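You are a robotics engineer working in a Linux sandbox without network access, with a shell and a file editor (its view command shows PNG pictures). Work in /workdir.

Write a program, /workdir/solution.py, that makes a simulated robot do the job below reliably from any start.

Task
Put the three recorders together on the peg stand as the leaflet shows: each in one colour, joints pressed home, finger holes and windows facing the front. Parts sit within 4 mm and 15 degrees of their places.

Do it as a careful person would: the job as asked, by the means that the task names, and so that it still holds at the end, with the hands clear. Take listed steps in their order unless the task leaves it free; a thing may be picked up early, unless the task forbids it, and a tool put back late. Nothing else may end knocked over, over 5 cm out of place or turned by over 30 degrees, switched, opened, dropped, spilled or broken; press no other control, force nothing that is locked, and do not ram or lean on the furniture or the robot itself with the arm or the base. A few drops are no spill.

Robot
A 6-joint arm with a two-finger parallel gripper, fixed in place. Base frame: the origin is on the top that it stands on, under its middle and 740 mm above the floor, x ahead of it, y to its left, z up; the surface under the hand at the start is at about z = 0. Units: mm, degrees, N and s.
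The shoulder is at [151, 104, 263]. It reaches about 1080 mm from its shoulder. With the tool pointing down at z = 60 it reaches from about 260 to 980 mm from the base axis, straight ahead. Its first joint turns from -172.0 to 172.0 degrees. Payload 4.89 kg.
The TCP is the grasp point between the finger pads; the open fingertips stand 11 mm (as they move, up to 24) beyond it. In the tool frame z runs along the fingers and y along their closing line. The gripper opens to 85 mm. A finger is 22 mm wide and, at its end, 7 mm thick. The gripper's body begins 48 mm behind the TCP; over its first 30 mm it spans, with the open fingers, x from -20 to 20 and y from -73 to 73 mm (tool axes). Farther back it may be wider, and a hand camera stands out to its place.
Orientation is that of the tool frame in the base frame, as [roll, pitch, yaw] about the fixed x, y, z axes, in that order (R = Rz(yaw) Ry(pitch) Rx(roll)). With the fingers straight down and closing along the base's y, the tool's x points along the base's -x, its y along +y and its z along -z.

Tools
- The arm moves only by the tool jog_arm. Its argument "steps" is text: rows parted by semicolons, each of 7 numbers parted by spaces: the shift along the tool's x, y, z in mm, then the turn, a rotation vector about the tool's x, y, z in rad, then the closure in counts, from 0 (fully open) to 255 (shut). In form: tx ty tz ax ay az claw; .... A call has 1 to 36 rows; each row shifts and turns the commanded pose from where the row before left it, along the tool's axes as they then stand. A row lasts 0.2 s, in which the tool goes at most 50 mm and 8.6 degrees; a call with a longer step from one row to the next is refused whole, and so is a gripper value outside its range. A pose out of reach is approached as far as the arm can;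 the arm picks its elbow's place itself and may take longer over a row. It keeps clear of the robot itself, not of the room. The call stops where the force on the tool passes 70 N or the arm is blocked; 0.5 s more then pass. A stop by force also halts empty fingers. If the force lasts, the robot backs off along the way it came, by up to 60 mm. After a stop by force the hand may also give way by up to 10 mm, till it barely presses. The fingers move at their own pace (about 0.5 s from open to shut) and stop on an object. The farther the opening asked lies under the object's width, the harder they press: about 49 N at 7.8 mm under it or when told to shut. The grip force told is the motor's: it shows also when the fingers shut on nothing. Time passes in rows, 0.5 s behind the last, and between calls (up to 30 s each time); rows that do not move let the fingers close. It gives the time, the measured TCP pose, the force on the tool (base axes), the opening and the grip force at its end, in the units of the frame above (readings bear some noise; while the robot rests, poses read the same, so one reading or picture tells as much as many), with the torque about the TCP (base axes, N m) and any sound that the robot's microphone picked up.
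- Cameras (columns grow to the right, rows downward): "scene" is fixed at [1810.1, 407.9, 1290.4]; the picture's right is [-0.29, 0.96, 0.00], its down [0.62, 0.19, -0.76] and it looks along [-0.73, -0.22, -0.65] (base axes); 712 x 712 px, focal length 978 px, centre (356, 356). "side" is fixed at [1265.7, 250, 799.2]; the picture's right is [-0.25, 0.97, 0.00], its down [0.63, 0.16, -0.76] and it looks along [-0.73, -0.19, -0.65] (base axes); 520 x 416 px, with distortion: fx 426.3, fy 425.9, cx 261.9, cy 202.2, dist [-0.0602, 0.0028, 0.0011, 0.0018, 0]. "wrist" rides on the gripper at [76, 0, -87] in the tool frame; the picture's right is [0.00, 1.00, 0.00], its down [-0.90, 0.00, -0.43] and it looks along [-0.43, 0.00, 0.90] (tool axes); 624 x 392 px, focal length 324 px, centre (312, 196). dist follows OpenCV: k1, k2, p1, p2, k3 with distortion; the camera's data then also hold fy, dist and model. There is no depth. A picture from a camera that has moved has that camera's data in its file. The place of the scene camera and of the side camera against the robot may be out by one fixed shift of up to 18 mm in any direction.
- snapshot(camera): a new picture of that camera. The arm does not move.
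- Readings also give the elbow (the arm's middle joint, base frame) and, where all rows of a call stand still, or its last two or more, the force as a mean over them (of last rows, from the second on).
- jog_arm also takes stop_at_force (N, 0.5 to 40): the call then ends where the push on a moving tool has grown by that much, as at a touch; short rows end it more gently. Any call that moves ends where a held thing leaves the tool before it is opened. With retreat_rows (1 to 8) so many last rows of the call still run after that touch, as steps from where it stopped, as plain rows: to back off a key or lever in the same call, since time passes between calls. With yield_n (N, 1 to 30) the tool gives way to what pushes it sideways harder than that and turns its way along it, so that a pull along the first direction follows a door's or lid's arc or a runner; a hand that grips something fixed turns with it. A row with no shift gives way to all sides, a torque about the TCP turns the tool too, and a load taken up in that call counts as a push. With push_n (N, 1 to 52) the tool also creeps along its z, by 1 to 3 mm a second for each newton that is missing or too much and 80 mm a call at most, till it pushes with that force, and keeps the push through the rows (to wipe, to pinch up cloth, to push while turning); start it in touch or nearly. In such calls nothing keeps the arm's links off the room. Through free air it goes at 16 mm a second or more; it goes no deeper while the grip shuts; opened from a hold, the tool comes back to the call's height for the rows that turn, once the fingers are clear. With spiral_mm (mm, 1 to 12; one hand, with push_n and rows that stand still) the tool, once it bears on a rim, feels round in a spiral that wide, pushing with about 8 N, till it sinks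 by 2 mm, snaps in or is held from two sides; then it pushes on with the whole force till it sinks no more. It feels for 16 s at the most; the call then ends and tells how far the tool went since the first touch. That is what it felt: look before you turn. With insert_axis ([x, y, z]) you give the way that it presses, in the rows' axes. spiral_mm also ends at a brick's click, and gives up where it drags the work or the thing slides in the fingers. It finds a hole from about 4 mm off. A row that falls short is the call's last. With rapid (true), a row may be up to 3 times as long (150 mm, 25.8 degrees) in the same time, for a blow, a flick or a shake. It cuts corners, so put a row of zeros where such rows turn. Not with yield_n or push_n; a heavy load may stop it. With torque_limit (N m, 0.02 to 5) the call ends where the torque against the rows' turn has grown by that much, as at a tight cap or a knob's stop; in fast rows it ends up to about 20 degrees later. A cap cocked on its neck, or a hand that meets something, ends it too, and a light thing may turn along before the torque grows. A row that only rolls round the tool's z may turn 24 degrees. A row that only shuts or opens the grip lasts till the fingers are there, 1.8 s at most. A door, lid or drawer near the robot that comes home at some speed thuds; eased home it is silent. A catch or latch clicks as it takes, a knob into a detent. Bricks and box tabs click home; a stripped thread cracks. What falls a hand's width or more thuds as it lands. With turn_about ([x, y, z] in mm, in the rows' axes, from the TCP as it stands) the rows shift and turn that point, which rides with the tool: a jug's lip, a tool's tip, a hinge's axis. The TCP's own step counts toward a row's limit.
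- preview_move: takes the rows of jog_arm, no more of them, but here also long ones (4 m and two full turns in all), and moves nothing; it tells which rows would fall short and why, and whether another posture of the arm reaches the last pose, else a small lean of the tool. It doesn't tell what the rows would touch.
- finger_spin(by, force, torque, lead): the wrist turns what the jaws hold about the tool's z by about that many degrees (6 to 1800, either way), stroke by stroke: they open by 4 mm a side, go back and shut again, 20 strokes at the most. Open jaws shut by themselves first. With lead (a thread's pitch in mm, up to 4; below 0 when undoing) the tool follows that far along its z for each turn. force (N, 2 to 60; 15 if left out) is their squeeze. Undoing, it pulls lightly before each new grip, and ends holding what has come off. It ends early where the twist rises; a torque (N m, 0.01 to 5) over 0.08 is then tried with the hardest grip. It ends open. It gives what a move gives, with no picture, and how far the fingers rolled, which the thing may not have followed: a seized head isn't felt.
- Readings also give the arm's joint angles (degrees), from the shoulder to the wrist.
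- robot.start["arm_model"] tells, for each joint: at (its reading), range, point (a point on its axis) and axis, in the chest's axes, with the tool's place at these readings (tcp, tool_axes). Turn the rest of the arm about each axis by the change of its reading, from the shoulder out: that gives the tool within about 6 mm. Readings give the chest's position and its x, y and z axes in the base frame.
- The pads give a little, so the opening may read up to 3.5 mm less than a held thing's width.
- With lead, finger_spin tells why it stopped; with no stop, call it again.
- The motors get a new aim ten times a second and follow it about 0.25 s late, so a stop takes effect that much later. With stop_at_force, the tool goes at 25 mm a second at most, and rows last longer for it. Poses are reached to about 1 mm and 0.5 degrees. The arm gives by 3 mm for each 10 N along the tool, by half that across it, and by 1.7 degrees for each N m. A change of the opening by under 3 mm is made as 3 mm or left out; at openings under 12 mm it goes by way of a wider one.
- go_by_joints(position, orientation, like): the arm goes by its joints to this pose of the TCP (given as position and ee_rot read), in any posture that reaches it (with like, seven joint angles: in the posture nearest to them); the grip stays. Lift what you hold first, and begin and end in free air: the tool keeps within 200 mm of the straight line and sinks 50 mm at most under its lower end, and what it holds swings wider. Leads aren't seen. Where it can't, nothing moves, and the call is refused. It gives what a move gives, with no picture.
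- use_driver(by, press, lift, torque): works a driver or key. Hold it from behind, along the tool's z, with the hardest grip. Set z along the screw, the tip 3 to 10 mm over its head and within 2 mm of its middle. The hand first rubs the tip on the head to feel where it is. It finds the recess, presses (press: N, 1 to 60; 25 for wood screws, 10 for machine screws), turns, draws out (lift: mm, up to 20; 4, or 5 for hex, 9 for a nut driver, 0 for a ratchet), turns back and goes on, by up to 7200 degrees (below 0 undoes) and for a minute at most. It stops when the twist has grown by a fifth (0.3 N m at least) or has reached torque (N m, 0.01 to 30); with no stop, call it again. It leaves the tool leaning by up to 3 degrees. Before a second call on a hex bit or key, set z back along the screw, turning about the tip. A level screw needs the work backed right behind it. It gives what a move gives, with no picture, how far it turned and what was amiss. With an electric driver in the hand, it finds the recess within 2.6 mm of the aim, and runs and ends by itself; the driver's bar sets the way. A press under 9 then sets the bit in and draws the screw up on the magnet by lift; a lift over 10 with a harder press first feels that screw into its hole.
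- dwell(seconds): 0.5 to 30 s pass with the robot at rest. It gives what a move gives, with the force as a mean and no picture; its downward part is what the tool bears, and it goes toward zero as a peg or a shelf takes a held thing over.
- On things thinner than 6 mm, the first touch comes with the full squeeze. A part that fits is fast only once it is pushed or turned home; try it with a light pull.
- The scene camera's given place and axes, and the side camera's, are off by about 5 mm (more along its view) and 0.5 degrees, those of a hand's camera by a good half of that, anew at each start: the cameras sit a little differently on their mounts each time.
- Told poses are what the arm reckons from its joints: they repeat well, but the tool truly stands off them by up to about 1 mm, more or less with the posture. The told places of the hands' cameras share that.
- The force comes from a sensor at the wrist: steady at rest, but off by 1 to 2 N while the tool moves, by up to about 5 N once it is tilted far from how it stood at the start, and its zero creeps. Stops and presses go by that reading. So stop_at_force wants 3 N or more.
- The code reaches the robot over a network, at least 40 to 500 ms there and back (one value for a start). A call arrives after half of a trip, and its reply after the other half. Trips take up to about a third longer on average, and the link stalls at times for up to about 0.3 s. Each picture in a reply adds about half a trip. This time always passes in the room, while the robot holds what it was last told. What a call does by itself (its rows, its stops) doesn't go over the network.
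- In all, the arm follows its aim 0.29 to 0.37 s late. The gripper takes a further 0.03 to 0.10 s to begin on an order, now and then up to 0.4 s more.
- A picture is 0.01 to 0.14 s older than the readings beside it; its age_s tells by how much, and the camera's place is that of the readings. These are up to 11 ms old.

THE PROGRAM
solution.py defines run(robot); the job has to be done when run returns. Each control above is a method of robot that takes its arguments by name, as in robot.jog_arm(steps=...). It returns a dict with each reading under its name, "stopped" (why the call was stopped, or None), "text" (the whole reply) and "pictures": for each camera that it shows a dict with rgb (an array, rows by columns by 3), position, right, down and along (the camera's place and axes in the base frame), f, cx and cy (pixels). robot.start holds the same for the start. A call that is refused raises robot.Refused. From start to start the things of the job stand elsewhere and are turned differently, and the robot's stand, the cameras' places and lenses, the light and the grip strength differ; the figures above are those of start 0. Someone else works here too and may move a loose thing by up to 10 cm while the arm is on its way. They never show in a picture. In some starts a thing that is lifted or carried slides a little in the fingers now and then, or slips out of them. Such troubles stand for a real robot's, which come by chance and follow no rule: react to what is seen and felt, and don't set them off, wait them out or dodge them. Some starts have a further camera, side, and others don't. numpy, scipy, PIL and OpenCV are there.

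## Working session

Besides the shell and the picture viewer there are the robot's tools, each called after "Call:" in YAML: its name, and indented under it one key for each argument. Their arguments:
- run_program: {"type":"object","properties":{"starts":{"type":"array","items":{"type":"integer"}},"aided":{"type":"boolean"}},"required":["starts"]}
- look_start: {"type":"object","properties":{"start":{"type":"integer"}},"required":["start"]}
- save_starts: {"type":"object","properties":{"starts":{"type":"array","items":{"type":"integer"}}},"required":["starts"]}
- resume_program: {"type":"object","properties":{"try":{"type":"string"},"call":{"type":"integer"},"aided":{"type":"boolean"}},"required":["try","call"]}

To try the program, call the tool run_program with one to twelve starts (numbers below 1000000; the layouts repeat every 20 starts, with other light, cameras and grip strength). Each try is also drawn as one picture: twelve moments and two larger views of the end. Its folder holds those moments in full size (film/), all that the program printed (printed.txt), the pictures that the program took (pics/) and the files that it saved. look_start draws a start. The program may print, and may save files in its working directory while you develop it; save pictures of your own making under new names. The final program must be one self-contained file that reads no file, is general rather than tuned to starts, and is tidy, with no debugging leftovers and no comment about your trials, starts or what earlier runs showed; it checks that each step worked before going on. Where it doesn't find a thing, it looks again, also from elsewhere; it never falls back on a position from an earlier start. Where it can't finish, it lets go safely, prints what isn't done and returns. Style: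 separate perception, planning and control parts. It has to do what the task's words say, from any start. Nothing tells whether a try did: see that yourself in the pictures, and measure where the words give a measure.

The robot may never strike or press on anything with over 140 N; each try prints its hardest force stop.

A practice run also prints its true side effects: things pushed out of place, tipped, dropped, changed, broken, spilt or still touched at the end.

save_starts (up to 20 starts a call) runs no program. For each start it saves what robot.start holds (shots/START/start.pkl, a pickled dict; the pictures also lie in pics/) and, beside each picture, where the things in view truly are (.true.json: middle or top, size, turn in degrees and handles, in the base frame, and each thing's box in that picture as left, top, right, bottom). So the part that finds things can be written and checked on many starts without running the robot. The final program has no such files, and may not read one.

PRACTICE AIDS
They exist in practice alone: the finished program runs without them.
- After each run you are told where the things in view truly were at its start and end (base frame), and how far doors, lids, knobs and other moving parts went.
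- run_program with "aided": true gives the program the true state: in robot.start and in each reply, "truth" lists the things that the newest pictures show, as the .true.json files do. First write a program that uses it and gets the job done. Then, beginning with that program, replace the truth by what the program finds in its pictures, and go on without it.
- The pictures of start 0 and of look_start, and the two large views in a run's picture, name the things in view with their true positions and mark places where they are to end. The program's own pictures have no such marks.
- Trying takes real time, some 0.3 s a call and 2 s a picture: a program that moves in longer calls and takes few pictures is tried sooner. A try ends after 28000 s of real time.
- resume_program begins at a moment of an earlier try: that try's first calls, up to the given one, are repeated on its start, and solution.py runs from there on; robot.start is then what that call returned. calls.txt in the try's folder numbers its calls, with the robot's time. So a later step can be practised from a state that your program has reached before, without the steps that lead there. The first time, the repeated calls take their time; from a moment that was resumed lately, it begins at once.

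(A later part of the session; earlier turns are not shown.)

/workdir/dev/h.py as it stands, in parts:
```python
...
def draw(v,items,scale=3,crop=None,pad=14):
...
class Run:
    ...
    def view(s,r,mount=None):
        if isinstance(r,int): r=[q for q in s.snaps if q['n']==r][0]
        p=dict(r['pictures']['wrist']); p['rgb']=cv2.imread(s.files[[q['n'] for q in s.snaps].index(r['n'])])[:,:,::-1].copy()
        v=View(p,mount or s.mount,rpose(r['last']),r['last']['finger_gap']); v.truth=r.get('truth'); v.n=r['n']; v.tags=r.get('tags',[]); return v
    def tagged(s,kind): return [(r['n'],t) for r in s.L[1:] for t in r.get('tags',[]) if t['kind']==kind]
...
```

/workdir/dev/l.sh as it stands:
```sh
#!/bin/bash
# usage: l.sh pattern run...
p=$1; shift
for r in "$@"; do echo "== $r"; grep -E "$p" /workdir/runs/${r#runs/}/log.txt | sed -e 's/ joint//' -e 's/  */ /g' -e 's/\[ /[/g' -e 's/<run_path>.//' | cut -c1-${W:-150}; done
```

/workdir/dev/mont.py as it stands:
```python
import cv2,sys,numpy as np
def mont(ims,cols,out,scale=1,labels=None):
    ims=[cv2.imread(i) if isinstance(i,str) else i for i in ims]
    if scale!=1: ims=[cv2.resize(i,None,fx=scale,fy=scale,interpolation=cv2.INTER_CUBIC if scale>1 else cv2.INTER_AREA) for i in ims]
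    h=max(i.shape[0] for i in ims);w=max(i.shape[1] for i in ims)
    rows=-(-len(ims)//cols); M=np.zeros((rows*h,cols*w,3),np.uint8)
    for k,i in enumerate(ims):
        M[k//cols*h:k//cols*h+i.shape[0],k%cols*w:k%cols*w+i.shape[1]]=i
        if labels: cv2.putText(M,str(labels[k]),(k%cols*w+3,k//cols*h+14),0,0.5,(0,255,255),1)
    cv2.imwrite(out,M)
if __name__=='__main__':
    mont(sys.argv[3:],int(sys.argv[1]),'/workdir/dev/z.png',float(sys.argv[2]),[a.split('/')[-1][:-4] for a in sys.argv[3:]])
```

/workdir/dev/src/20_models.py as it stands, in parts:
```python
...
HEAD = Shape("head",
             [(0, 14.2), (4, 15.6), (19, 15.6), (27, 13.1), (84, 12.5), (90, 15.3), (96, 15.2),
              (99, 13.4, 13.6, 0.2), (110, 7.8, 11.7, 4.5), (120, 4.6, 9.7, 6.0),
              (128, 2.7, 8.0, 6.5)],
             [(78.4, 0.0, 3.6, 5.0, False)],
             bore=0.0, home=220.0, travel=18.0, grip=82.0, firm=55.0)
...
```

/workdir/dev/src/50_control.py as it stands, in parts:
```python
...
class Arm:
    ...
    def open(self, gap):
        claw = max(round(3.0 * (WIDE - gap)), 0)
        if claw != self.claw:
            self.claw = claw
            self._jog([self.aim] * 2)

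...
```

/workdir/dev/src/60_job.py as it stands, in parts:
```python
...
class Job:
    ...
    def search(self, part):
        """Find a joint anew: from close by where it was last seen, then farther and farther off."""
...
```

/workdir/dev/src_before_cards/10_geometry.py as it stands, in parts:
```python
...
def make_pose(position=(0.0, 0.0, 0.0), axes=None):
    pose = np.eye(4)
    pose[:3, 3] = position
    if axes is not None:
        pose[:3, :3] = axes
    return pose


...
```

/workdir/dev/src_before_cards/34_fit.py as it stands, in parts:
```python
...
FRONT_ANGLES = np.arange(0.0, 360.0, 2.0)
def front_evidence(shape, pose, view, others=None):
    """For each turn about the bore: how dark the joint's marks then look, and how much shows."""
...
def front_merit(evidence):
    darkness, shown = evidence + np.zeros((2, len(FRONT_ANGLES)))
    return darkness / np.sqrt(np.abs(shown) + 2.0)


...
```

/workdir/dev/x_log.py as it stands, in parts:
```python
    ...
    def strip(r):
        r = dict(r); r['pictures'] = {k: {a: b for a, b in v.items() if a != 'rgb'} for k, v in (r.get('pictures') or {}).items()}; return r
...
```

View /workdir/dev/o.png

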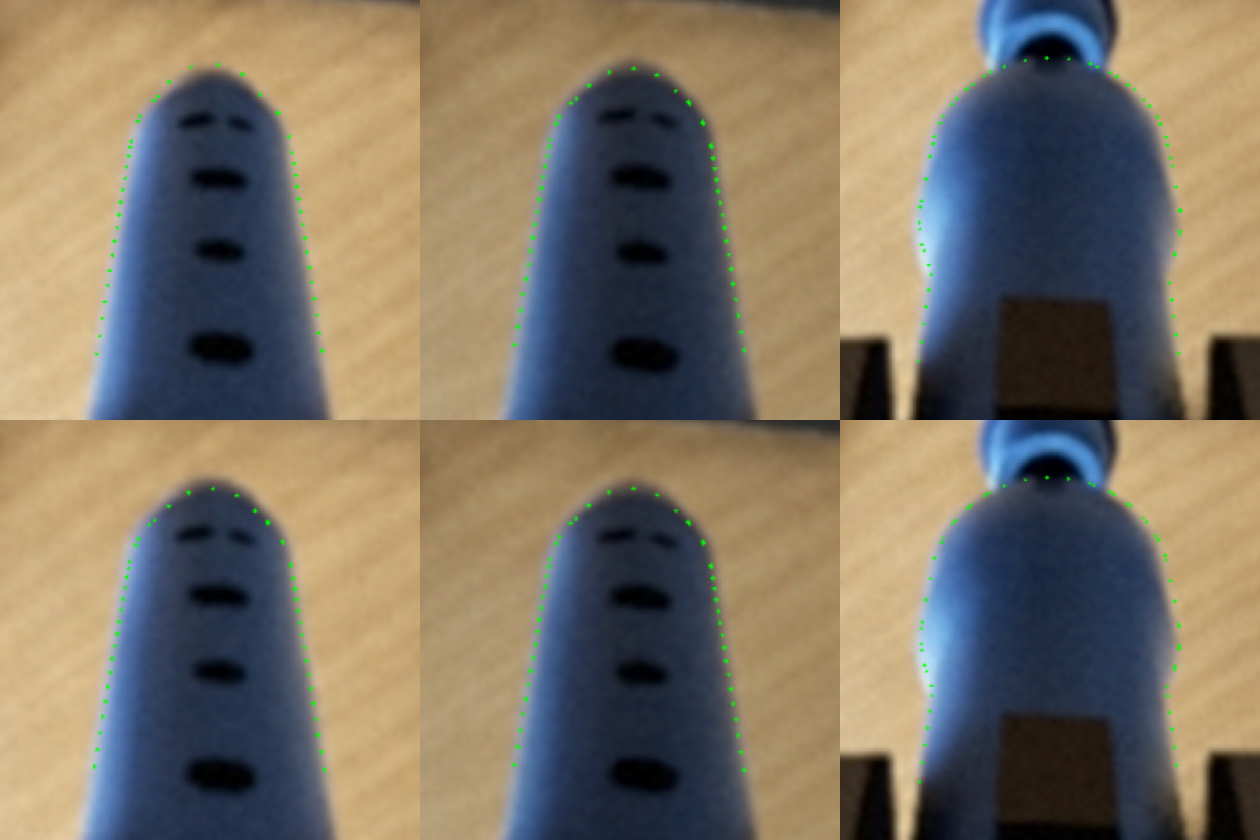

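```bash
cd /workdir/dev; cat > a.py <<'E'
import re,glob,numpy as np
n=0
for f in sorted(glob.glob('/workdir/runs/*/log.txt')):
    if re.search(r'026_start[23]\d\d',f): continue
    for l in open(f):
        m=re.search(r'held .*ERR\[(.*?)\] y(\S+) T(\S+) -> ERR\[(.*?)\] y(\S+)',l)
        if m:
            n+=1
            a=np.array(m[1].split(),float); b=np.array(m[4].split(),float)
            if max(abs(a).max(),abs(b).max())>2.5 or abs(float(m[2]))>8 and float(m[3])<30 and 0: print(f.split('/')[-2],re.sub(' +',' ',l.strip().replace(' joint None',''))[:170])
print(n)
E
python a.py; cat src/34_fit.py
```

```text
010_start0 [233 t528] held ivory head joint True s0.90 dots3 [ 0.6 0.3 -2.4] [-0.2 0.5 2.3] ERR[ 1.3 -0.6 0.5] y-1 T0 -> ERR[ 1.2 -0.7 2.8] y-4 T0
011_start10 [423 t1212] held red middle joint True s0.93 dots1 [-0.9 0.9 2.7] [0. 0. 1.8] ERR[-1.2 0.8 -0.2] y-4 T0 -> ERR[-0.4 -0.4 -2.6] y-6 T0
011_start11 [233 t526] held ivory head joint False s0.38 dots0 [0. 0. 0.] [0. 0. 0.] ERR[-4.6 -2.3 0.5] y-1 T1 -> ERR[-4.6 -2.3 0.5] y-1 T1
011_start4 [58 t153] held red foot joint True s0.86 dots0 [-1.6 0.2 5.7] [0.1 1.8 0.4] ERR[-0.3 0.6 -0.7] y1 T0 -> ERR[-4.7 4.1 -4.4] y1 T0
011_start4 [64 t167] held red foot joint True s0.87 dots0 [ 0.9 -0.1 -0.8] [-0. 2.9 -0.3] ERR[-5.4 3.7 -4.4] y1 T2 -> ERR[-5.7 3.9 -4.3] y2 T2
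011_start4 [270 t646] held red middle joint True s0.86 dots2 [-2.3 0.4 3.3] [-0.2 0. 5.1] ERR[-0.2 -0.7 -0.4] y-2 T0 -> ERR[-1.7 1.1 -3.7] y-7 T0
013_start24 [333 t785] held ivory head s[0. 0. 0.] dots0 [0. 0. 0.] [0. 0. 0.] ERR[ 4.5 3.4 29. ] y153 T120 -> ERR[ 4.5 3.4 29. ] y153 T120
024_start25 [412 t968] held ivory head s[4.4 4.5 6.7] dots2 [-0. 0. -0.] [-0. -0. 0.] ERR[ 2.7 -1.2 0.2] y-3 T4 -> ERR[ 2.7 -1.2 0.2] y-3 T4
024_start27 [201 t552] held ivory head s[3.7 3.7 5.9] dots0 [ 0. 0. -0.] [-0. 0. -0.] ERR[-1.4 0.4 2.7] y-5 T4 -> ERR[-1.5 0.4 2.7] y-5 T4
024_start31 [69 t183] held red foot s[1.9 1.9 9.3] dots3 [-0.3 -0.2 9.9] [ 0. -0.7 0.7] ERR[ 0.2 0.5 11. ] y3 T0 -> ERR[0.1 0.6 1.1] y3 T0
024_start31 [257 t610] held blue middle s[6.2 7.8 7.4] dots2 [ 0.2 -0.3 0. ] [ 0. 0. -0.] ERR[-0.6 0.4 4.9] y1 T0 -> ERR[-0.8 0.6 4.9] y1 T0
024_start31 [384 t901] held ivory head s[0. 0. 7.3] dots2 [ 0.9 0. -3.5] [-0. 12.1 -0. ] ERR[1.1 0.7 2.9] y104 T94 -> ERR[ 1. 0.5 -7.1] y107 T94
026_start21 [244 t523] held blue middle s[ 5.3 5.4 10. ] dots2 [-5. 0. 8.1] [-0. -2.2 0. ] ERR[ 0.2 0. -0.4] y-1 T0 -> ERR[-1.2 1. -8.7] y-1 T0
026_start21 [259 t548] held blue middle s[8.5 9. 9.4] dots2 [-0. 0. -0.] [-0. -0. -0.] ERR[-0.7 1.5 -8. ] y0 T2 -> ERR[-0.7 1.5 -8. ] y0 T2
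026_start406 [324 t741] held ivory middle s[9. 8.8 9.1] dots3 [ 0. -0. 0.] [ 0. 0. -0.] ERR[0.4 0.1 5.2] y-1 T1 -> ERR[0.5 0.1 5.2] y-1 T1
026_start406 [354 t798] held blue middle s[8.6 8.4 9.6] dots3 [ 0. -0. 0.] [ 0. 0. -0.] ERR[ 0.8 0.1 43.5] y-15 T0 -> ERR[ 0.8 0.2 43.5] y-15 T0
026_start410 [160 t337] held blue foot s[3. 3. 9.7] dots1 [ 0.7 -0. -6.7] [ 0. -0.5 0. ] ERR[-1.3 1.2 -4. ] y2 T1 -> ERR[-1.1 0.9 2.7] y2 T1
026_start518 [620 t1562] held red middle s[0. 0. 7.2] dots2 [-13.1 -0. 4.9] [ 0. -0. -0.] ERR[-0.4 -0.5 1.2] y1 T1 -> ERR[ -0.5 -0.5 -12.8] y1 T1
353
# ---- Poses of things, by fitting their outlines ----

# How far a fit may leave its first guess: shifts and turns along the axes of a given frame.
STANDING = np.array([20.0, 20.0, 0.4, 0.3, 0.3, 40.0])
LYING = np.array([2.0, 20.0, 20.0, 15.0, 3.0, 40.0])
RAISED = np.array([0.5, 0.5, 6.0, 0.3, 0.3, 10.0])
LEANING = np.array([4.0, 4.0, 0.3, 1.0, 1.0, 10.0])
UNMOVED = np.array([0.08, 0.15, 0.08, 0.03, 0.03, 0.1])
OFF_CENTRE = np.array([0.5, 0.3, 0.08, 0.03, 0.03, 0.1])
SLIPPED = np.array([0.5, 0.15, 4.0, 0.03, 2.0, 0.1])


def outline(rings, pose, view, count):
    """Points of a model on its outline in a picture, and the outline's outward normals."""
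    flat = view.project(apply(pose, rings)).astype(np.float32)
    starts, ends, hulls = [], [], []
    for i in range(len(rings) - 1):
        corners = cv2.convexHull(flat[i:i + 2].reshape(-1, 2), returnPoints=False).ravel()
        starts.append(corners + i * rings.shape[1])
        ends.append(np.concatenate([starts[-1][1:], starts[-1][:1]]))
        hulls.append(len(corners))
    starts, ends = np.concatenate(starts), np.concatenate(ends)
    flat, points = flat.reshape(-1, 2), rings.reshape(-1, 3)
    sides = flat[ends] - flat[starts]
    lengths = np.maximum(np.hypot(*sides.T), 1e-6)
    normals = sides[:, ::-1] * np.float32([1, -1]) / lengths[:, None]
    run = np.cumsum(lengths)
    marks = np.arange(0.0, run[-1] - 1e-3, max(1.5, 2 * np.ptp(flat, axis=0).sum() / count))
    side = np.searchsorted(run, marks)
    back = ((run[side] - marks) / lengths[side])[:, None]
    places = points[ends[side]] * (1 - back) + points[starts[side]] * back
    pixels = view.project(apply(pose, places)).astype(np.float32)
    beyond = pixels @ normals.T - np.sum(normals * flat[starts], 1)
    outer = np.maximum.reduceat(beyond, np.cumsum([0] + hulls[:-1]), axis=1).min(1) > -0.03
    keep = outer & (sample(view.open, pixels) > 0)
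    return places[keep], normals[side][keep].astype(float)


def find_edges(view, colour, pixels, normals, reach, scale):
    """For each outline point: the way along its normal to the likeliest edge, and its weight."""
    reach = max(2, round(reach * scale))
    steps = np.arange(-reach - 3.0, reach + 3.1, 0.5)
    places = pixels[:, None] + steps[:, None] * normals[:, None]
    shade = 20.0 * np.sqrt(sample(view.rgb, places).astype(np.float32) + 8.0)
    suits = sample(view.tint[colour], places)
    clear = ndimage.minimum_filter1d(sample(view.open, places), 7, axis=1)
    change = np.linalg.norm(ndimage.gaussian_filter1d(shade, 1.2, axis=1, order=1), axis=2)
    peak = change >= ndimage.maximum_filter1d(change, 7, axis=1)
    doubt = 0.3 if colour == "ivory" else 0.8
    weight = (peak * clear * change ** 2 / (change ** 2 + 12.0))[:, 6:-6]
    inside = (suits[:, :-12] + suits[:, 2:-10]) / 2
    if scale > 1.2:  # from near, the rim shows gloss rather than the thing's own colour
        deeper = sample(view.tint[colour], places[:, 6:-6] - 2.8 * scale * normals[:, None])
        inside = np.maximum(inside, 0.7 * deeper)
    weight = weight * inside * (1.0 - doubt * np.minimum(suits[:, 10:-2], suits[:, 12:]))
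    best = np.argmax(weight * np.exp(-0.8 * (steps[6:-6] / reach) ** 2), 1)
    rows = np.arange(len(pixels))
    before, at, after = (change[rows, best + k] for k in (5, 6, 7))
    fine = 0.25 * (after - before) / np.maximum(2 * at - before - after, 1e-3)
    return steps[best + 6] + np.clip(fine, -0.25, 0.25), weight[rows, best]


def hidden(points, eye, balls):
    """Which points lie behind one of the balls (rows of x, y, z, radius), seen from the eye."""
    if balls is None or not len(balls):
        return np.zeros(len(points), bool)
    rays, centres = points - eye, balls[:, :3] - eye
    along = unit(rays) @ centres.T
    covered = np.sum(centres ** 2, 1) - along ** 2 < (balls[:, 3] + 1.5) ** 2
    return np.any(covered & (along > 0) & (along < np.linalg.norm(rays, axis=1)[:, None]), 1)


def fit_outline(rings, colour, guess, views, freedom, frame=None, reaches=(8, 4, 2.5, 1.5),
                others=None):
    """The pose near the guess whose outline suits the pictures best, and a score from 0 to 1."""
    if frame is None:
        frame = make_pose(apply(guess, rings.reshape(-1, 3).mean(0) * UP), guess[:3, :3])
    freedom = np.append(freedom, 0.5)  # by so many pixels blur may swell the outline
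    model, values, pose, score = invert(frame) @ guess, np.zeros(7), guess, 0.0
    for reach in reaches:
        slopes, gaps, weights = [], [], []
        for view in views:
            camera = view.pose
            depth = (apply(pose, rings[:, 0]) - camera[:3, 3]) @ camera[:3, 2]
            if depth.min() < 30.0:
                continue
            points, normals = outline(rings, pose, view, 150)
            points = apply(pose, points)
            shown = ~hidden(points, camera[:3, 3], others)
            points, normals = points[shown], normals[shown]
            if len(points) < 15:
                continue
            scale = view.focal / depth.mean()
            gap, weight = find_edges(view, colour, view.project(points), normals, reach, scale)
            local = apply(invert(camera), points)
            pull = np.column_stack([normals, -np.sum(normals * local[:, :2], 1) / local[:, 2]])
            pull = (pull * view.focal / local[:, 2:]) @ camera[:3, :3].T @ frame[:3, :3]
            arm = apply(invert(frame), points) - values[:3]
            noise = math.hypot(0.6, 0.35 * scale)
            swell = np.ones((len(points), 1))
            slopes.append(np.hstack([pull, np.radians(np.cross(arm, pull)), swell]) / noise)
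            gaps.append(gap / noise)
            weights.append(weight)
        if not slopes:
            return guess, 0.0
        slope, gap, weight = np.vstack(slopes), np.concatenate(gaps), np.concatenate(weights)
        step = np.zeros(7)
        for width in np.geomspace(1.5 * reach, max(1.0, reach / 4), 5):
            trust = 0.3 * weight / (1.0 + ((gap - slope @ step) / width) ** 2) ** 2
            step = np.linalg.solve(slope.T @ (slope * trust[:, None]) + np.diag(freedom ** -2.0),
                                   slope.T @ (trust * gap) - values / freedom ** 2)
        values += step
        pose = frame @ make_pose(values[:3], rotation(values[3:6])) @ model
        score = np.mean(ramp(weight, 0.1, 0.4) * ramp(np.abs(gap - slope @ step), 2.6, 1.4))
    return pose, float(score)


FRONT_ANGLES = np.arange(0.0, 360.0, 2.0)


def front_evidence(shape, pose, view, others=None):
    """For each turn about the bore: how dark the joint's marks then look, and how much shows."""
    heights = [mark[0] for mark in shape.marks]
    spare = max(mark[2] for mark in shape.marks) + 6.0
    z = np.arange(min(heights) - spare, max(heights) + spare, 1.0)
    normals = np.array([level(angle) for angle in FRONT_ANGLES])
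    radius = shape.radius_at(z)
    surface = apply(pose, radius[:, None, None] * normals + z[:, None, None] * UP)
    rays = view.position - surface
    distance = np.linalg.norm(rays, axis=2)
    facing = np.sum(rays * (normals @ pose[:3, :3].T), 2) / distance
    square = facing / np.maximum(facing.max(1, keepdims=True), 0.05)
    weight = (ramp(square, 0.45, 0.75) * ramp(facing, 0.15, 0.3) * facing
              * np.minimum(view.focal / distance, 2.0) ** 2 * view.shows(surface))
    weight[weight > 0] *= ~hidden(surface[weight > 0], view.position, others)
    if weight.sum() < 20.0:
        return np.zeros((2, len(FRONT_ANGLES)))
    pattern, near = np.zeros(weight.shape), np.zeros(weight.shape)
    for height, angle, tall, wide, is_round in shape.marks:
        along = np.abs(z - height)[:, None] + 0.0 * FRONT_ANGLES
        across = np.abs(np.radians(wrap(FRONT_ANGLES - angle))) * radius[:, None]
        beyond = (np.hypot(along, across) - wide if is_round
                  else np.maximum(along - tall, across - wide))
        pattern = np.maximum(pattern, ramp(beyond, 0.8, -0.8))
        near = np.maximum(near, beyond < 5.0)
    pixel = distance.mean() / view.focal
    blur = (pixel / max(facing.max(), 0.3), pixel / math.radians(2.0 * radius.mean()))
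    pattern = near * ndimage.gaussian_filter(pattern, blur, mode=("constant", "wrap"))

    def slide(image, mask):
        spectrum = np.fft.rfft(image, axis=1) * np.conj(np.fft.rfft(mask, axis=1))
        return np.fft.irfft(spectrum.sum(0), len(FRONT_ANGLES))

    light = sample(view.rgb, view.project(surface)).max(2).astype(float)
    dark = -np.log(light + 0.4 * np.median(light[weight > 0]) + 1.0)
    dark -= np.sum(weight * dark, 0) / (weight.sum(0) + 1e-6)  # shading and gloss run lengthwise
    area, marked = slide(weight, near) + 1e-3, slide(weight, pattern)
    return np.array([slide(weight * dark, pattern) - slide(weight * dark, near) * marked / area,
                     slide(weight, pattern ** 2) - marked ** 2 / area])


def front_merit(evidence):
    darkness, shown = evidence + np.zeros((2, len(FRONT_ANGLES)))
    return darkness / np.sqrt(np.abs(shown) + 2.0)


def front_promise(evidence):
    """For each side: how well worth a look it is. Sides that showed no marks rank last."""
    _, shown = evidence + np.zeros((2, len(FRONT_ANGLES)))
    hope = np.maximum(front_merit(evidence), 0.0) - 0.25 * np.sqrt(np.abs(shown))
    return ndimage.gaussian_filter1d(hope, 5, mode="wrap")


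def read_front(evidence, least=2.0):
    """The turn that puts the marks on dark spots, or None where the evidence leaves it in doubt."""
    merit = front_merit(evidence)
    best = int(np.argmax(merit))
    rival = merit[np.abs(wrap(FRONT_ANGLES - FRONT_ANGLES[best])) > 22.0].max()
    if merit[best] < least or rival > 0.75 * merit[best]:
        return None
    before, at, after = merit[best - 1], merit[best], merit[(best + 1) % len(merit)]
    return wrap(FRONT_ANGLES[best] + (after - before) / max(2 * at - before - after, 1e-9))
```

```bash
cd /workdir/dev; cat ../runs/026_start217/inj.txt; awk '/held red middle/{f=1} f{print} /does not show/{if(f) exit}' ../runs/026_start217/log.txt | sed -e 's/ joint//' -e 's/  */ /g' -e 's/None F//' | cut -c1-110 | head -70; grep -A12 "354 t798" ../runs/026_start406/log.txt | sed -e 's/ joint//' -e 's/  */ /g' -e 's/None F//' | cut -c1-110;  grep -B8 "354 t798" ../runs/026_start406/log.txt | sed -e 's/ joint//' -e 's/  */ /g' -e 's/None F//' | cut -c1-110
```

```text
red foot joint [4.2 0.7 0. ] [ 2.8 -3.2 -0. ]
ivory foot joint [ 4.  -0.5  0. ] [ 2.8 -2.8  0.8]
blue foot joint [-4.   0.6  0. ] [ 2.7 -3.1 -0. ]
red middle joint [ 4.7 -1.5  0. ] [ 4.5 -1.9 -0. ]
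ivory middle joint [-4.1  1.1  0. ] [-3.3  2.5 -0.8]
blue middle joint [ 4.2 -1.4  0. ] [ 3.5 -2.8  0. ]
ivory head joint [4.4 0.6 0. ] [ 1.  -4.3  0. ]
blue head joint [ 2.1 -1.1  0. ] [ 2.1 -1.2 -0. ]
[175 t392] held red middle None s[8.8 9. 9. ] dots3 [-0. -0.1 -0. ] [-0. -0. -2.3] ERR[ 0.7 -0.6 -0.1] y-2 T0 
[178 t399] feel [ -0. -0. -52.] 4.0 2.0 True F [0.5 0.3 0.1] gap22.4 short27.9 
[179 t400] bear_down 2.5  [-0.4 0.3 5.2] gap22.4 short27.9 
[180 t401] bear_down 2.5  [-1.6 0.2 13.1] gap22.4 short27.9 
[181 t402] bear_down 2.5  [-2.4 0.4 18.1] gap22.4 short27.9 
[182 t404] bear_down 2.5  [-3.4 0.2 25.8] gap22.4 short27.9 
[182 t404] MISS [ 0.1 -0.4 0. ] [-0.9 -0.1 -0. ] next [-1.5 0.5 0. ]
[185 t408] feel [ -0. -0. -32.9] 4.0 2.0 True F [0.4 0.3 0.1] gap22.4 short27.9 
[186 t409] bear_down 2.5  [-0.3 0.5 5.3] gap22.4 short27.9 
[187 t410] bear_down 2.5  [-1.8 0.7 13.2] gap22.4 short27.9 
[187 t410] MISS [-1.7 1. 0. ] [ 0.7 0.6 -0. ] next [0. 1.5 0. ]
[190 t414] feel [ -0. -0. -32.9] 4.0 2.0 True F [0. 0.5 0.2] gap22.4 short27.7 
[191 t416] bear_down 2.5  [-0.6 0.8 5.2] gap22.4 short27.7 
[192 t417] bear_down 2.5  [-2.2 0.7 13. ] gap22.4 short27.7 
[192 t417] MISS [-0. 1.6 0. ] [ 0.3 1.1 -0. ] next [-1. 3. 0.]
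[196 t422] feel [ -0. -0. -32.7] 4.0 2.0 True F [0.3 0.5 0. ] gap22.4 short27.9 
[197 t423] bear_down 2.5  [0.7 0.3 4.7] gap22.4 short28.0 
[198 t425] bear_down 2.5  [-1.4 0.5 13. ] gap22.4 short27.9 
[198 t425] MISS [-0.9 2.2 0. ] [-1.4 -0.2 -0. ] next [-2.5 3. 0. ]
[202 t430] feel [ -0. -0. -32.9] 4.0 2.0 True F [-0.8 1.1 -1.1] gap22.4 short24.3 
[203 t432] bear_down 2.5  [-1.9 1.2 -0.5] gap22.4 short22.6 
[204 t433] bear_down 2.5  [-0.6 1.1 0.1] gap22.4 short20.5 
[205 t434] bear_down 2.5  [-1.4 1.6 -0.6] gap22.4 short17.7 
[206 t436] feel [ -0. -0. -17.7] 25.0 5.0 True F [-1.5 1.1 0.9] gap22.4 short14.8 
[207 t437] bear_down 3.0  [-2.2 3.2 8.1] gap22.4 short14.8 
[208 t438] bear_down 3.0  [-3.2 3.1 16.4] gap22.4 short14.8 
[209 t439] bear_down 3.0  [-4.5 3. 24.2] gap22.4 short14.7 
[210 t440] bear_down 3.0  [-5.6 2.9 31.9] gap22.4 short14.7 
[211 t442] bear_down 3.0  [-4.9 1.2 38.3] gap22.4 short14.1 
[212 t443] bear_down 3.0  [-3.9 -0.5 43.5] gap22.4 short13.7 
[213 t444] bear_down 3.0  [-4.6 -0.5 50.9] gap22.4 short13.4 
[214 t445] bear_down 3.0  [-4.9 -0.7 59. ] gap22.4 short13.3 
[215 t447] bear_down -20.034782608695654  [ 1.9 -0.3 6.4] gap22.4 short13.6 
[216 t448] bear_down -1.7391304347826086  [1.4 0. 2.3] gap22.4 short13.8 
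[218 t452] EVENT None thud [440.9, 132.0, 284.8] 46.5
[220 t458] mounted red foot [0. 0. 0.4] turn -3.2 s0.86 ERR[0.8 0.1 0. ] y2 T1
[222 t460] mounted red middle None turn None s0.06 ERR[ 84.8 -56.9 65. ] y-5 T43
[224 t464] mounted red middle None turn None s0.24 ERR[ 84.8 -57. 65. ] y-5 T43
[226 t470] mounted red middle None turn None s0.05 ERR[ 84.8 -56.9 65. ] y-5 T43
[226 t470] RECOVER <run_path>.Setback: it does not show on the stand
[354 t798] held blue middle None s[8.6 8.4 9.6] dots3 [ 0. -0. 0.] [ 0. 0. -0.] ERR[ 0.8 0.1 43.5] y-15 T0 -> 
[359 t806] feel [ -0. -0. -52.] 4.0 2.0 True F [ 0.1 -0.2 -0.7] gap23.2 short48.7 
[360 t807] bear_down 2.5  [-0.3 -1.2 4.3] gap23.2 short48.7 
[361 t808] bear_down 2.5  [-0.8 -1.2 8.2] gap23.2 short48.7 
[362 t810] bear_down 2.5  [-0.7 -1.6 13.7] gap23.2 short47.9 
[363 t811] bear_down 2.5  [-1. -1. 16.5] gap23.2 short47.2 
[364 t812] bear_down 2.5  [ 0.8 -0.5 11.7] gap23.2 short45.8 
[365 t813] bear_down 2.5  [ 0.4 -0.9 18.7] gap23.2 short43.3 snap 
[366 t815] feel [ -0. -0. -43.3] 25.0 5.0 True F [ 0.4 -0.3 -0.9] gap22.8 short24.1 
[370 t823] mounted blue foot [0. 0. 0.7] turn 2.4 s0.91 ERR[1. 0.2 0. ] y-5 T0
[372 t826] mounted blue middle [-0. 0. 0.] turn 11.5 s0.75 ERR[1. 0.2 0. ] y-16 T0
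[372 t826] grasp blue middle tcp[ 0. 0. 122.] az0 lean-0 0.1s
[378 t840] feel [ -0. -0. -81.] 6.0 5.0 False F [ 0.1 -0.3 0.1] gap46.0 [ 0.5 0.2 -0.7] 
[333 t758] bear_down -1.0782608695652174  [ 0.3 -0.8 3.1] gap23.2 short5.2 
[337 t766] mounted ivory foot [0. 0. 0.6] turn 2.7 s0.71 ERR[-0.2 0.1 0. ] y-4 T0
[339 t769] mounted ivory middle [0. 0. 0.] turn -1.7 s0.67 ERR[-0.2 0.1 0. ] y-1 T0
[339 t769] grasp blue middle tcp[ 0. 0. 122.] az0 lean-0 0.1s
[341 t773] sight blue middle [ 535.3 -162.8 12. ] yaw-98 tilt0.0 s0.91 True ERR[ 0.3 0.2 -0. ] y-1 T0
[343 t775] sight blue middle [ 535.3 -163. 11.9] yaw-98 tilt0.0 s0.90 True ERR[ 0.3 -0. -0.1] y-1 T0
[348 t784] feel [ -0. -0. -81.] 6.0 5.0 False F [0.5 0. 0.4] gap46.0 [ 0.6 -0.3 -0.5] 
[349 t786] shut  [ 0.3 -0.3 0.3] gap23.2 [ 0.5 -0.2 -0.3] 
[354 t798] held blue middle None s[8.6 8.4 9.6] dots3 [ 0. -0. 0.] [ 0. 0. -0.] ERR[ 0.8 0.1 43.5] y-15 T0 -> 
```

```bash
cd /workdir/dev; W=140 ./l.sh 'ivory head' 026_start214 | head -12; W=150 ./l.sh ' ivory middle joint \[|righting|RECOVER|lying ivory mid' 026_start214 | sed -n 1,34p | uniq -f3; cat src/36_detect.py | sed -n 1,196p | awk '/^def propose_joints|^class FreeSpace|^class Grid|^def colour_|^def joint_/{f=1} /^def propose_cards|^def propose_boards/{f=0} f{print}'; grep -n "^def \|^class " src/36_detect.py
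```

```text
== 026_start214
 ivory head [699. 225.5 12.1] yaw-32 tilt0.2 front=False ERR[0.1 -0.3 0.1] y-3 T0 
[1019 t1848] sight ivory head [699.8 225.3 12. ] yaw-31 tilt0.0 s0.99 True ERR[0.8 -0.7 -0. ] y-2 T0
[1019 t1848] grasp ivory head tcp[0. 0. 82.] az0 lean36 0.8s
[1021 t1852] sight ivory head None s0.00 True 
 ivory head [698.9 225.5 11.8] yaw-26 tilt0.1 front=False ERR[0. -0.4 -0.2] y3 T0 
[1037 t1890] sight ivory head [699.8 225.4 12. ] yaw-32 tilt0.0 s1.00 True ERR[0.8 -0.6 0. ] y-3 T0
[1037 t1890] grasp ivory head tcp[0. 0. 82.] az0 lean36 0.9s
[1040 t1895] sight ivory head None s0.00 True 
 ivory head [699.1 225.4 11.9] yaw-24 tilt0.1 front=False ERR[0.2 -0.4 -0.1] y5 T0 
[1056 t1934] sight ivory head [699.9 225.6 12. ] yaw-32 tilt0.0 s0.99 True ERR[0.9 -0.4 0. ] y-3 T0
[1056 t1934] grasp ivory head tcp[0. 0. 82.] az0 lean36 0.8s
== 026_start214
 ivory middle [812.2 308.4 12. ] yaw-6 tilt0.0 front=True ERR[1.2 -0.6 -0. ] y3 T0 
[341 t613] RECOVER Setback: it did not enter its seat
[385 t683] sight ivory middle [812.3 308.1 12.1] yaw-9 tilt0.0 s0.97 True ERR[1.3 -0.9 0.1] y-0 T0
[387 t684] sight ivory middle [812.4 308.2 12.1] yaw-9 tilt0.0 s0.99 True ERR[1.4 -0.8 0.1] y-0 T0
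[527 t878] RECOVER Setback: it does not show on the stand
 ivory middle [442.8 -32.9 11.1] yaw-85 tilt89.9 front=False ERR[0. -0.5 0.2] y-90 T89 
[539 t902] righting ivory middle None 2.9s
[539 t902] RECOVER Setback: it lies where the hand cannot take it
 ivory middle [442.7 -33.4 9.8] yaw-83 tilt89.3 front=False ERR[-0.1 -0.9 -0.2] y-88 T89 
[552 t934] righting ivory middle None 2.8s
[552 t934] RECOVER Setback: it lies where the hand cannot take it
 ivory middle [442.7 -33.3 9.6] yaw-85 tilt89.4 front=False ERR[-0.1 -0.8 -0.5] y-90 T89 
[565 t960] righting ivory middle None 2.7s
[565 t960] RECOVER Setback: it lies where the hand cannot take it
 ivory middle [442.9 -33.4 9.6] yaw-82 tilt89.3 front=False ERR[0.1 -0.9 -0.4] y-87 T89 
[578 t986] righting ivory middle None 1.8s
[578 t986] RECOVER Setback: it lies where the hand cannot take it
 ivory middle [442.7 -33.4 9.7] yaw-80 tilt89.3 front=False ERR[-0.1 -0.9 -0.3] y-85 T89 
[591 t1011] righting ivory middle None 2.5s
[591 t1011] RECOVER Setback: it lies where the hand cannot take it
 ivory middle [442.9 -33.4 9.9] yaw-85 tilt89.3 front=False ERR[0.1 -0.9 -0.1] y-90 T89 
[604 t1036] righting ivory middle None 2.7s
[604 t1036] RECOVER Setback: it lies where the hand cannot take it
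[747 t1232] RECOVER Setback: it did not enter its seat
[809 t1367] righting blue head tcp[-3.3 15.2 35.6] az-78 lean-70 3.3s
 ivory middle [442.8 -30.3 10. ] yaw-72 tilt89.3 front=False ERR[0. -0.6 -0. ] y-78 T89 
[895 t1577] righting ivory middle tcp[19. 1. 108.9] az183 lean-75 3.2s
[898 t1588] lying ivory middle [442.7 -30.2 9.6] yaw69 tilt89.1 s0.95 ERR[-0.1 -0.7 -0.1] y63 T89
[900 t1589] lying ivory middle [442.8 -30.3 9.7] yaw-59 tilt89.0 s0.99 ERR[0.1 -0.7 0.1] y-65 T89
[924 t1643] RECOVER Setback: it is no longer where it was
 ivory middle [553.5 -33.1 9.9] yaw169 tilt89.3 front=False ERR[-0. -0.3 -0. ] y-95 T89 
[938 t1672] righting ivory middle tcp[15. -3.9 89.5] az-15 lean45 1.4s
[941 t1684] lying ivory middle [553.5 -33.1 9.9] yaw-0 tilt89.2 s1.00 ERR[-0.1 -0.3 0.1] y96 T89
class Grid:
    """A square of cells on the table; the first index runs along x."""

    centre: np.ndarray
    reach: float
    pitch: float

    def __post_init__(self):
        self.count = round(2 * self.reach / self.pitch) + 1
        self.corner = np.array(self.centre[:2]) - self.reach

    def place(self, cell, height):
        return np.append(self.corner + self.pitch * np.array(cell), height)

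    def cells(self, points):
        return (points[..., :2] - self.corner) / self.pitch

    def offsets(self, reach, angle, ahead=0.0):
        """For a filter mask: how far each cell lies from a point, along and across a heading."""
        steps = np.arange(-round(reach / self.pitch), round(reach / self.pitch) + 1) * self.pitch
        return [np.abs(steps[:, None] * way[0] + steps * way[1] - shift)
                for way, shift in ((level(angle), ahead), (level(angle + 90.0), 0.0))]

    def gather(self, view, image, height):
        """What an image of this view shows at each cell, at this height."""
        camera = invert(view.pose)
        lens = np.array([[view.focal, 0, view.centre[0]], [0, view.focal, view.centre[1]], [0, 0, 1]])
        warp = lens @ np.column_stack([self.pitch * camera[:3, 1], self.pitch * camera[:3, 0],
                                       apply(camera, self.place((0, 0), height))])
        seen = cv2.warpPerspective(image, warp, (self.count, self.count),
                                   flags=cv2.INTER_LINEAR | cv2.WARP_INVERSE_MAP)
        index = np.arange(self.count)
        seen[warp[2, 0] * index + warp[2, 1] * index[:, None] + warp[2, 2] < 30.0] = 0
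        return seen


def contrast(image, inner, outer):
    """At each cell: the image's mean under one mask, less its mean under another."""
    return cv2.filter2D(image, -1, inner / inner.sum() - outer / outer.sum())


def peaks(images, count, least, window=7):
    """The highest separate peaks of a stack of images, as (which image, cell) pairs."""
    best, which = np.max(images, 0), np.argmax(images, 0)
    found = map(tuple, np.argwhere((best >= ndimage.maximum_filter(best, window)) & (best > least)))
    return [(which[cell], cell) for cell in sorted(found, key=lambda cell: -best[cell])[:count]]


def joint_colours(view):
    """Per pixel: how much it looks like a red, an ivory and a blue joint, and whether it is open."""
    smooth = cv2.GaussianBlur(view.rgb.astype(np.float32), (0, 0), 1.0)
    width = 2 * round(24.0 * view.focal / max(view.position[2] - 80.0, 150.0)) + 1
    pallor = cv2.morphologyEx(smooth[..., 2] + 20.0, cv2.MORPH_CLOSE, np.ones((5, 5)))
    around = cv2.morphologyEx(pallor, cv2.MORPH_OPEN, np.ones((width, width)))
    usual = cv2.medianBlur(view.rgb[..., 2], min(3 * width, 255)) + 20.0
    ivory = view.tint["ivory"] * ramp(pallor / np.maximum(around, usual), 1.08, 1.3)
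    stack = np.dstack([view.tint["red"], ivory, view.tint["blue"], np.ones_like(ivory)])
    return (stack * view.open[..., None]).astype(np.float32)


def propose_joints(views, grid, parts):
    """Rough poses of these joints, standing and lying, as (part, pose) pairs."""
    heights = np.array([15.0, 27.0, 43.0, 60.0, 80.0, 100.0, 120.0, 140.0, 160.0, 175.0])
    votes = np.zeros((len(heights), grid.count, grid.count, 4), np.float32)
    for view in views:
        colours = joint_colours(view)
        for layer, height in zip(votes, heights):
            layer += grid.gather(view, colours, height)
    radius = np.hypot(*grid.offsets(35.0, 0.0))
    ways = list(itertools.product((0, 1), range(0, 180, 10)))
    for part in parts:
        own, length = votes[..., COLOURS.index(part.colour)], part.shape.length
        share = own / (votes[..., 3] - 0.45 * (votes[..., :3].sum(-1) - own) + 0.7)
        column = share[heights < length + 8.0].mean(0)
        if length + 30.0 < heights[-1]:
            column -= 0.6 * share[heights > length + 30.0].mean(0)
        for _, cell in peaks([contrast(column, radius < 12.0, np.abs(radius - 30.0) < 5.0)], 5, 0.08):
            yield part, make_pose(grid.place(cell, 0.0))
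        fits = []
        for layer, angle in ways:
            along, across = grid.offsets(length / 2 + 25.0, angle)
            beyond = np.maximum(along - length / 2, across - 12.0)
            fits.append(contrast(share[layer] - 0.5 * share[4], ramp(beyond, 2.5, -2.5),
                                 (beyond > 6.0) & (beyond < 20.0)))
        for which, cell in peaks(fits, 3, 0.12):
            layer, angle = ways[which]
            for bore in (level(angle), -level(angle)):
                yield part, make_pose(grid.place(cell, heights[layer]) - 0.5 * length * bore,
                                      axes_from(bore, UP))


class FreeSpace:
    """The air over the table through which the camera has seen the bare top or a known thing."""

    def __init__(self, centre, views):
        self.grid = Grid(centre, 750.0, 10.0)
        self.heights = np.arange(0.0, CEILING, 20.0)
        self.free = np.zeros((len(self.heights), self.grid.count, self.grid.count), bool)
        self.top_votes = np.zeros((self.grid.count, self.grid.count, 2), np.float32)
        self.room = None
        around = np.array([centre + 175.0 * level(angle) for angle in range(0, 360, 5)])
        colours = np.vstack([sample(view.rgb, view.project(around))[view.shows(around)]
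                             for view in views])
        self.top_colour = np.median(chroma(colours), axis=1)

    def carve(self, view, known):
        """Take in a picture, with the point clouds of the things that have a model of their own."""
        a, b, light = chroma(cv2.GaussianBlur(view.rgb, (0, 0), 1.2))
        top = ((np.abs(a - self.top_colour[0]) < 0.09) & (np.abs(b - self.top_colour[1] - 0.03) < 0.15)
               & (light > 0.35 * self.top_colour[2])) * view.open
        self.top_votes += self.grid.gather(view, np.dstack([top, view.open]), 0.0)
        things = np.zeros_like(top)
        for points in known:
            if np.min((points - view.position) @ view.pose[:3, 2]) > 30.0:
                fill_hull(things, view.project(points))
        plain = cv2.medianBlur(top | cv2.dilate(things, np.ones((9, 9))), 5) * view.open
        inside = cv2.distanceTransform(plain, cv2.DIST_L2, 3)
        for layer, height in zip(self.free, self.heights):
            cell_size = self.grid.pitch * view.focal / max(view.position[2] - height, 30.0)
            layer |= self.grid.gather(view, inside, height) > 0.6 * cell_size
        self.room = None

    def clearance(self, points):
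        """How far each point is from anything that may be there; negative inside of it."""
        if self.room is None:
            solid = np.pad(~(self.free | self.free[0]), ((0, 6), (0, 0), (0, 0)))
            size = (20.0, self.grid.pitch, self.grid.pitch)
            self.room = (ndimage.distance_transform_edt(~solid, size)
                         - ndimage.distance_transform_edt(solid, size))
        cells = np.column_stack([points[:, 2] / 20.0, self.grid.cells(points)])
        return ndimage.map_coordinates(self.room, cells.T, order=1, mode="nearest")

    def bare_places(self, margin):
        """Points with at least this much bare top all round, and how much each of them has."""
        bare = self.top_votes[..., 0] > np.maximum(0.3 * self.top_votes[..., 1], 2.5)
        room = ndimage.distance_transform_edt(bare)[::3, ::3] * self.grid.pitch
        return [(self.grid.place(3 * cell, 0.0), room[tuple(cell)])
                for cell in np.argwhere(room > margin)]


5:class Grid:
41:def contrast(image, inner, outer):
46:def peaks(images, count, least, window=7):
53:def propose_boards(views, grid):
66:def centre_card(guess, views):
78:def propose_cards(views, grid):
105:def joint_colours(view):
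117:def propose_joints(views, grid, parts):
148:class FreeSpace:
```

```bash
cd /workdir/dev; W=130 ./l.sh 'blue head' 026_start410 | sed -n 5,22p; W=140 ./l.sh 'blue middle' 026_start517 | tail -14; W=140 ./l.sh 'ivory foot|File|Error' 026_start304 | head -18; cat ../runs/026_start304/inj.txt; cat b_mnt.py
```

```text
 blue head [309.9 -180.9 15.6] yaw-165 tilt90.5 front=False ERR[0.9 -0.2 -1. ] y93 T90 
[529 t1193] righting blue head tcp[-18.9 -2.3 30. ] az187 lean90 2.5s
[532 t1202] lying blue head [309.7 -180.8 15.8] yaw-165 tilt90.6 s0.92 ERR[0.8 -0.2 -0.9] y93 T90
[534 t1204] lying blue head [309.9 -180.5 15.9] yaw-161 tilt90.9 s0.75 ERR[0.6 0.1 -1.1] y97 T90
[547 t1230] held blue head None s[7.7 7.2 8.5] dots0 [0. -0. 0.] [0. 0. 0.] ERR[0.6 -0.9 0.4] y-91 T90 -> ERR[0.6 -0.8 0.4] y-91 T
 blue head [737.9 26.8 16.6] yaw168 tilt90.6 front=False ERR[0.6 0.9 -0.1] y-92 T90 
[563 t1261] righting blue head tcp[-11.4 -3.6 70. ] az197 lean45 0.9s
[567 t1274] lying blue head None s0.00 
 blue head [745. -24.4 16.5] yaw175 tilt90.7 front=False ERR[0.6 -0.4 -0.3] y-95 T90 
[580 t1298] righting blue head tcp[-11.9 -1.5 70. ] az187 lean45 0.9s
[583 t1309] lying blue head [745. -24.5 16.7] yaw175 tilt90.7 s0.92 ERR[0.4 -0.5 -0. ] y-95 T90
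[585 t1310] lying blue head [745. -24.2 16.1] yaw-180 tilt90.1 s0.98 ERR[0.5 -0.2 -0. ] y-90 T90
[598 t1331] held blue head None s[9.5 9.7 9.7] dots0 [-0. 0.1 -0. ] [-0. -0. -0.] ERR[0.6 0.1 -0.1] y-4 T0 -> ERR[0.5 0.2 -0.1] y-
[607 t1351] sight blue head [755.6 -96.4 0. ] yaw4 tilt0.1 s0.93 False ERR[0.6 0.7 0. ] y0 T0
[610 t1361] sight blue head [755.5 -96.6 -0. ] yaw-3 tilt0.2 s0.82 False ERR[0.4 0.5 -0. ] y-7 T0
[612 t1367] sight blue head [756.5 -96.7 0.2] yaw2 tilt0.1 s0.97 False ERR[1.4 0.4 0.2] y-2 T0
[614 t1373] sight blue head [755.4 -97. 0. ] yaw7 tilt0.2 s0.97 False ERR[0.3 0.3 0. ] y3 T0
[617 t1383] sight blue head [755.7 -96.8 -0. ] yaw-2 tilt0.2 s0.76 False ERR[0.5 0.3 -0. ] y-6 T0
== 026_start517
 blue middle [451.2 -159. 12. ] yaw-63 tilt0.0 front=True ERR[-0.8 -0. -0. ] y0 T0 
[308 t624] grasp blue middle tcp[0. 0. 122.] az0 lean-0 0.1s
[310 t630] sight blue middle [450.8 -159.1 12.1] yaw-63 tilt0.0 s0.97 True ERR[-0.2 -0.1 0.1] y-0 T0
[312 t632] sight blue middle [450.8 -159. 12. ] yaw-64 tilt0.0 s0.95 True ERR[-0.2 -0. 0. ] y-1 T0
[326 t657] held blue middle None s[9. 9.3 9.9] dots3 [-0. 0. -0.] [0. -0. 1.9] ERR[-0.6 -0.4 -0.1] y-0 T1 -> ERR[-0.7 -0.4 -0.1] y-2 T1
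[343 t685] mounted blue middle [-0. 0. 0.] turn 7.2 s0.76 ERR[-0.8 -0.2 0. ] y-11 T0
[496 t989] mounted blue middle [-0. 0. 0.] turn 4.6 s0.71 ERR[-0.8 -0.2 0. ] y-11 T0
[516 t1029] mounted blue middle [0. 0. 0.] turn 5.3 s0.68 ERR[-0.8 -0.2 0. ] y-11 T0
== 026_start304
 ivory foot [390.5 -696.2 12.9] yaw5 tilt0.2 front=False ERR[-1.4 -0.2 0.9] y-54 T0 
[95 t262] sight ivory foot [389.7 -697.2 12. ] yaw59 tilt0.0 s0.99 True ERR[-2.3 -1.2 0. ] y0 T0
[95 t262] grasp ivory foot tcp[0. 0. 54.] az72 lean-0 0.4s
[97 t268] sight ivory foot [391.4 -696.6 12.1] yaw59 tilt0.0 s1.00 True ERR[-0.6 -0.6 0.1] y0 T0
[99 t271] sight ivory foot [391.4 -696.3 12.2] yaw59 tilt0.0 s1.00 True ERR[-0.6 -0.3 0.2] y-0 T0
[112 t297] held ivory foot None s[6.6 7.3 9.6] dots1 [-0. 0. -0.] [-0. -0. -0.] ERR[-1. 0.2 -0.6] y1 T0 -> ERR[-1. 0.1 -0.6] y1 T0
[129 t338] mounted ivory foot [0. 0. 0.5] turn -24.6 s0.82 ERR[-1.6 -0.3 0. ] y26 T0
[129 t338] grasp ivory foot tcp[0. 0. 54.] az0 lean-0 0.2s
 File "solution.py", line 2125, in attempt
 File "solution.py", line 2103, in mount
 File "solution.py", line 1989, in fetch
 File "solution.py", line 1978, in stand_up
 File "solution.py", line 1821, in search
 File "solution.py", line 1785, in examine
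 File "solution.py", line 2236, in new
 File "solution.py", line 1036, in find_boards
 File "solution.py", line 782, in propose_boards
red foot joint 25
ivory foot joint 25
exec(open('/workdir/dev/h.py').read())
def one(name):
    R=Run(name); o=[]
    for n,t in R.tagged('mounted'):
        v=R.view(n); S=Scene(); p=S.parts[t['part']]
        for a,b in zip(S.parts,t['parts']): a.pose=b
        r=[SHAPES.index(p.shape)]
        for fr in (SEATED,np.array([4,4,.3,1,1,10.]),np.array([.5,.5,6,.3,.3,10.])):
            f,s=fit_outline(p.shape.rings,p.colour,p.pose,[v],fr,None,(6,4,2,1.5),S.joint_balls(p))
            d=apply(f,p.shape.length/2*UP)-p.middle; r+=[np.hypot(*d[:2]),d[2],s]
        o.append(r)
    return o
if __name__=='__main__':
    import multiprocessing as mp; cv2.setNumThreads(1)
    A=np.vstack(mp.Pool(2).map(one,[a.split('/')[-1] for a in sys.argv[1:]]))
    for i in range(3): print(SHAPES[i].name,(A[:,0]==i).sum()); print(np.percentile(A[A[:,0]==i,1:],[0,5,50,95,100],axis=0))
```

```bash
cd /workdir/dev; c() { sed -e 's/ joint//' -e 's/  */ /g' -e 's/None F//' | cut -c1-120; }; grep -A13 "326 t657" ../runs/026_start517/log.txt | c; grep -A16 "129 t338. grasp" ../runs/026_start304/log.txt | c; sed -n 53,64p src/36_detect.py; cat > a.py <<'E'
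from h import *
R=Run('026_start410'); ims=[]
for n,t in R.tagged('sight'):
    if 600<n<700 and t['part']==8 and len(ims)<8:
        v=R.view(n); i=draw(v,[(HEAD.rings,t['guess'])],crop=300)
        if i is not None: ims.append(i); m=front_merit(front_evidence(HEAD,make_pose(t['guess'][:3,3]),v)); print(n,m.max().round(2),FRONT_ANGLES[m.argmax()])
cv2.imwrite('o.png',np.vstack([np.hstack(ims[:4]),np.hstack(ims[4:])]))
E
python a.py
```

```text
[326 t657] held blue middle None s[9. 9.3 9.9] dots3 [-0. 0. -0.] [ 0. -0. 1.9] ERR[-0.6 -0.4 -0.1] y-0 T1 -> ERR[-0.7 -
[331 t668] feel [ -0. -0. -52.] 4.0 2.0 True F [1.5 0.3 1.1] gap22.8 short10.8 
[332 t670] feel [ -0. -0. -10.8] 25.0 5.0 False F [ 1.5 0.3 11.7] gap22.8 short4.6 
[333 t670] bear_down 3.0  [ 1. 0. 17.] gap22.8 short4.2 
[334 t672] bear_down 3.0  [ 0.2 0. 21.7] gap22.8 short3.4 
[335 t673] bear_down 3.0  [-0.6 0. 18.4] gap22.8 short-0.8 snap 
[336 t674] bear_down -5.669565217391304  [1.5 1.1 7. ] gap22.8 short-0.8 
[337 t675] bear_down -1.7043478260869567  [2. 0.6 2.6] gap22.8 short-0.9 
[341 t683] mounted blue foot [0. 0. 0.3] turn 1.3 s0.96 ERR[-0.9 -0.2 0. ] y-1 T0
[343 t685] mounted blue middle [-0. 0. 0.] turn 7.2 s0.76 ERR[-0.8 -0.2 0. ] y-11 T0
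[343 t685] grasp red head tcp[ 0. 0. 82.] az0 lean-0 0.1s
[346 t696] sight red head [461.4 -90.1 12.3] yaw42 tilt0.0 s1.00 True ERR[-0.6 -0.1 0.3] y2 T0
[348 t697] sight red head [461.7 -90.1 12.3] yaw41 tilt0.0 s1.00 True ERR[-0.3 -0.1 0.3] y1 T0
[354 t706] feel [ -0. -0. -81.] 6.0 5.0 False F [0.9 0.9 0.3] gap46.4 [-0.2 0.2 -0.3] 
[129 t338] grasp ivory foot tcp[ 0. 0. 54.] az0 lean-0 0.2s
[135 t352] feel [ -0. -0. -43.] 6.0 5.0 False F [0. 0.4 0.5] gap46.2 [ 0.6 -0.1 -0.6] 
[136 t353] shut  [-0.3 1.2 1.6] gap27.5 [ 0.6 0.1 -0.2] 
[138 t356] feel [-0. -0. -1.] 25.0 5.0 False F [-0.1 0.5 3.5] gap27.5 short0.5 
[139 t357] bear_down 3.0  [-1.7 2.4 10.7] gap27.5 short0.5 
[140 t359] bear_down 3.0  [-3.2 4. 18. ] gap27.5 short0.4 
[141 t360] bear_down 3.0  [-4.9 6. 25.2] gap27.5 short0.4 
[142 t362] bear_down -7.756521739130435  [-1.3 1.6 8.2] gap27.5 short0.4 
[143 t363] bear_down -1.8434782608695648  [-0.2 0.4 3.6] gap27.5 short0.4 
[145 t366] RECOVER <run_path>.Setback: it does not show on the stand
[147 t371] RECOVER Traceback (most recent call last):
 File "solution.py", line 2125, in attempt
 step(*parts)
 ~~~~^^^^^^^^
 File "solution.py", line 2103, in mount
 self.fetch(part)
 ~~~~~~~~~~^^^^^^
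def propose_boards(views, grid):
    votes = sum(grid.gather(view, np.dstack([view.tint["brown"] * view.open, view.open]),
                            BOARD_SIZE[2]) for view in views)
    share = votes[..., 0] / (votes[..., 1] + 0.7)
    angles, fits = range(0, 180, 6), []
    for angle in angles:
        along, across = grid.offsets(135.0, angle)
        beyond = np.maximum(along - BOARD_SIZE[0] / 2, across - BOARD_SIZE[1] / 2)
        fits.append(contrast(share, beyond < 0.0, (beyond > 4.0) & (beyond < 20.0)))
    return [make_pose(grid.place(cell, 0.0), rotation(angles[which] * UP))
            for which, cell in peaks(fits, 6, 0.12)]

607 0.38 24.0
610 2.09 244.0
612 0.05 90.0
614 13.19 80.0
617 0.17 330.0
619 0.06 178.0
621 2.38 110.0
623 1.05 196.0
```

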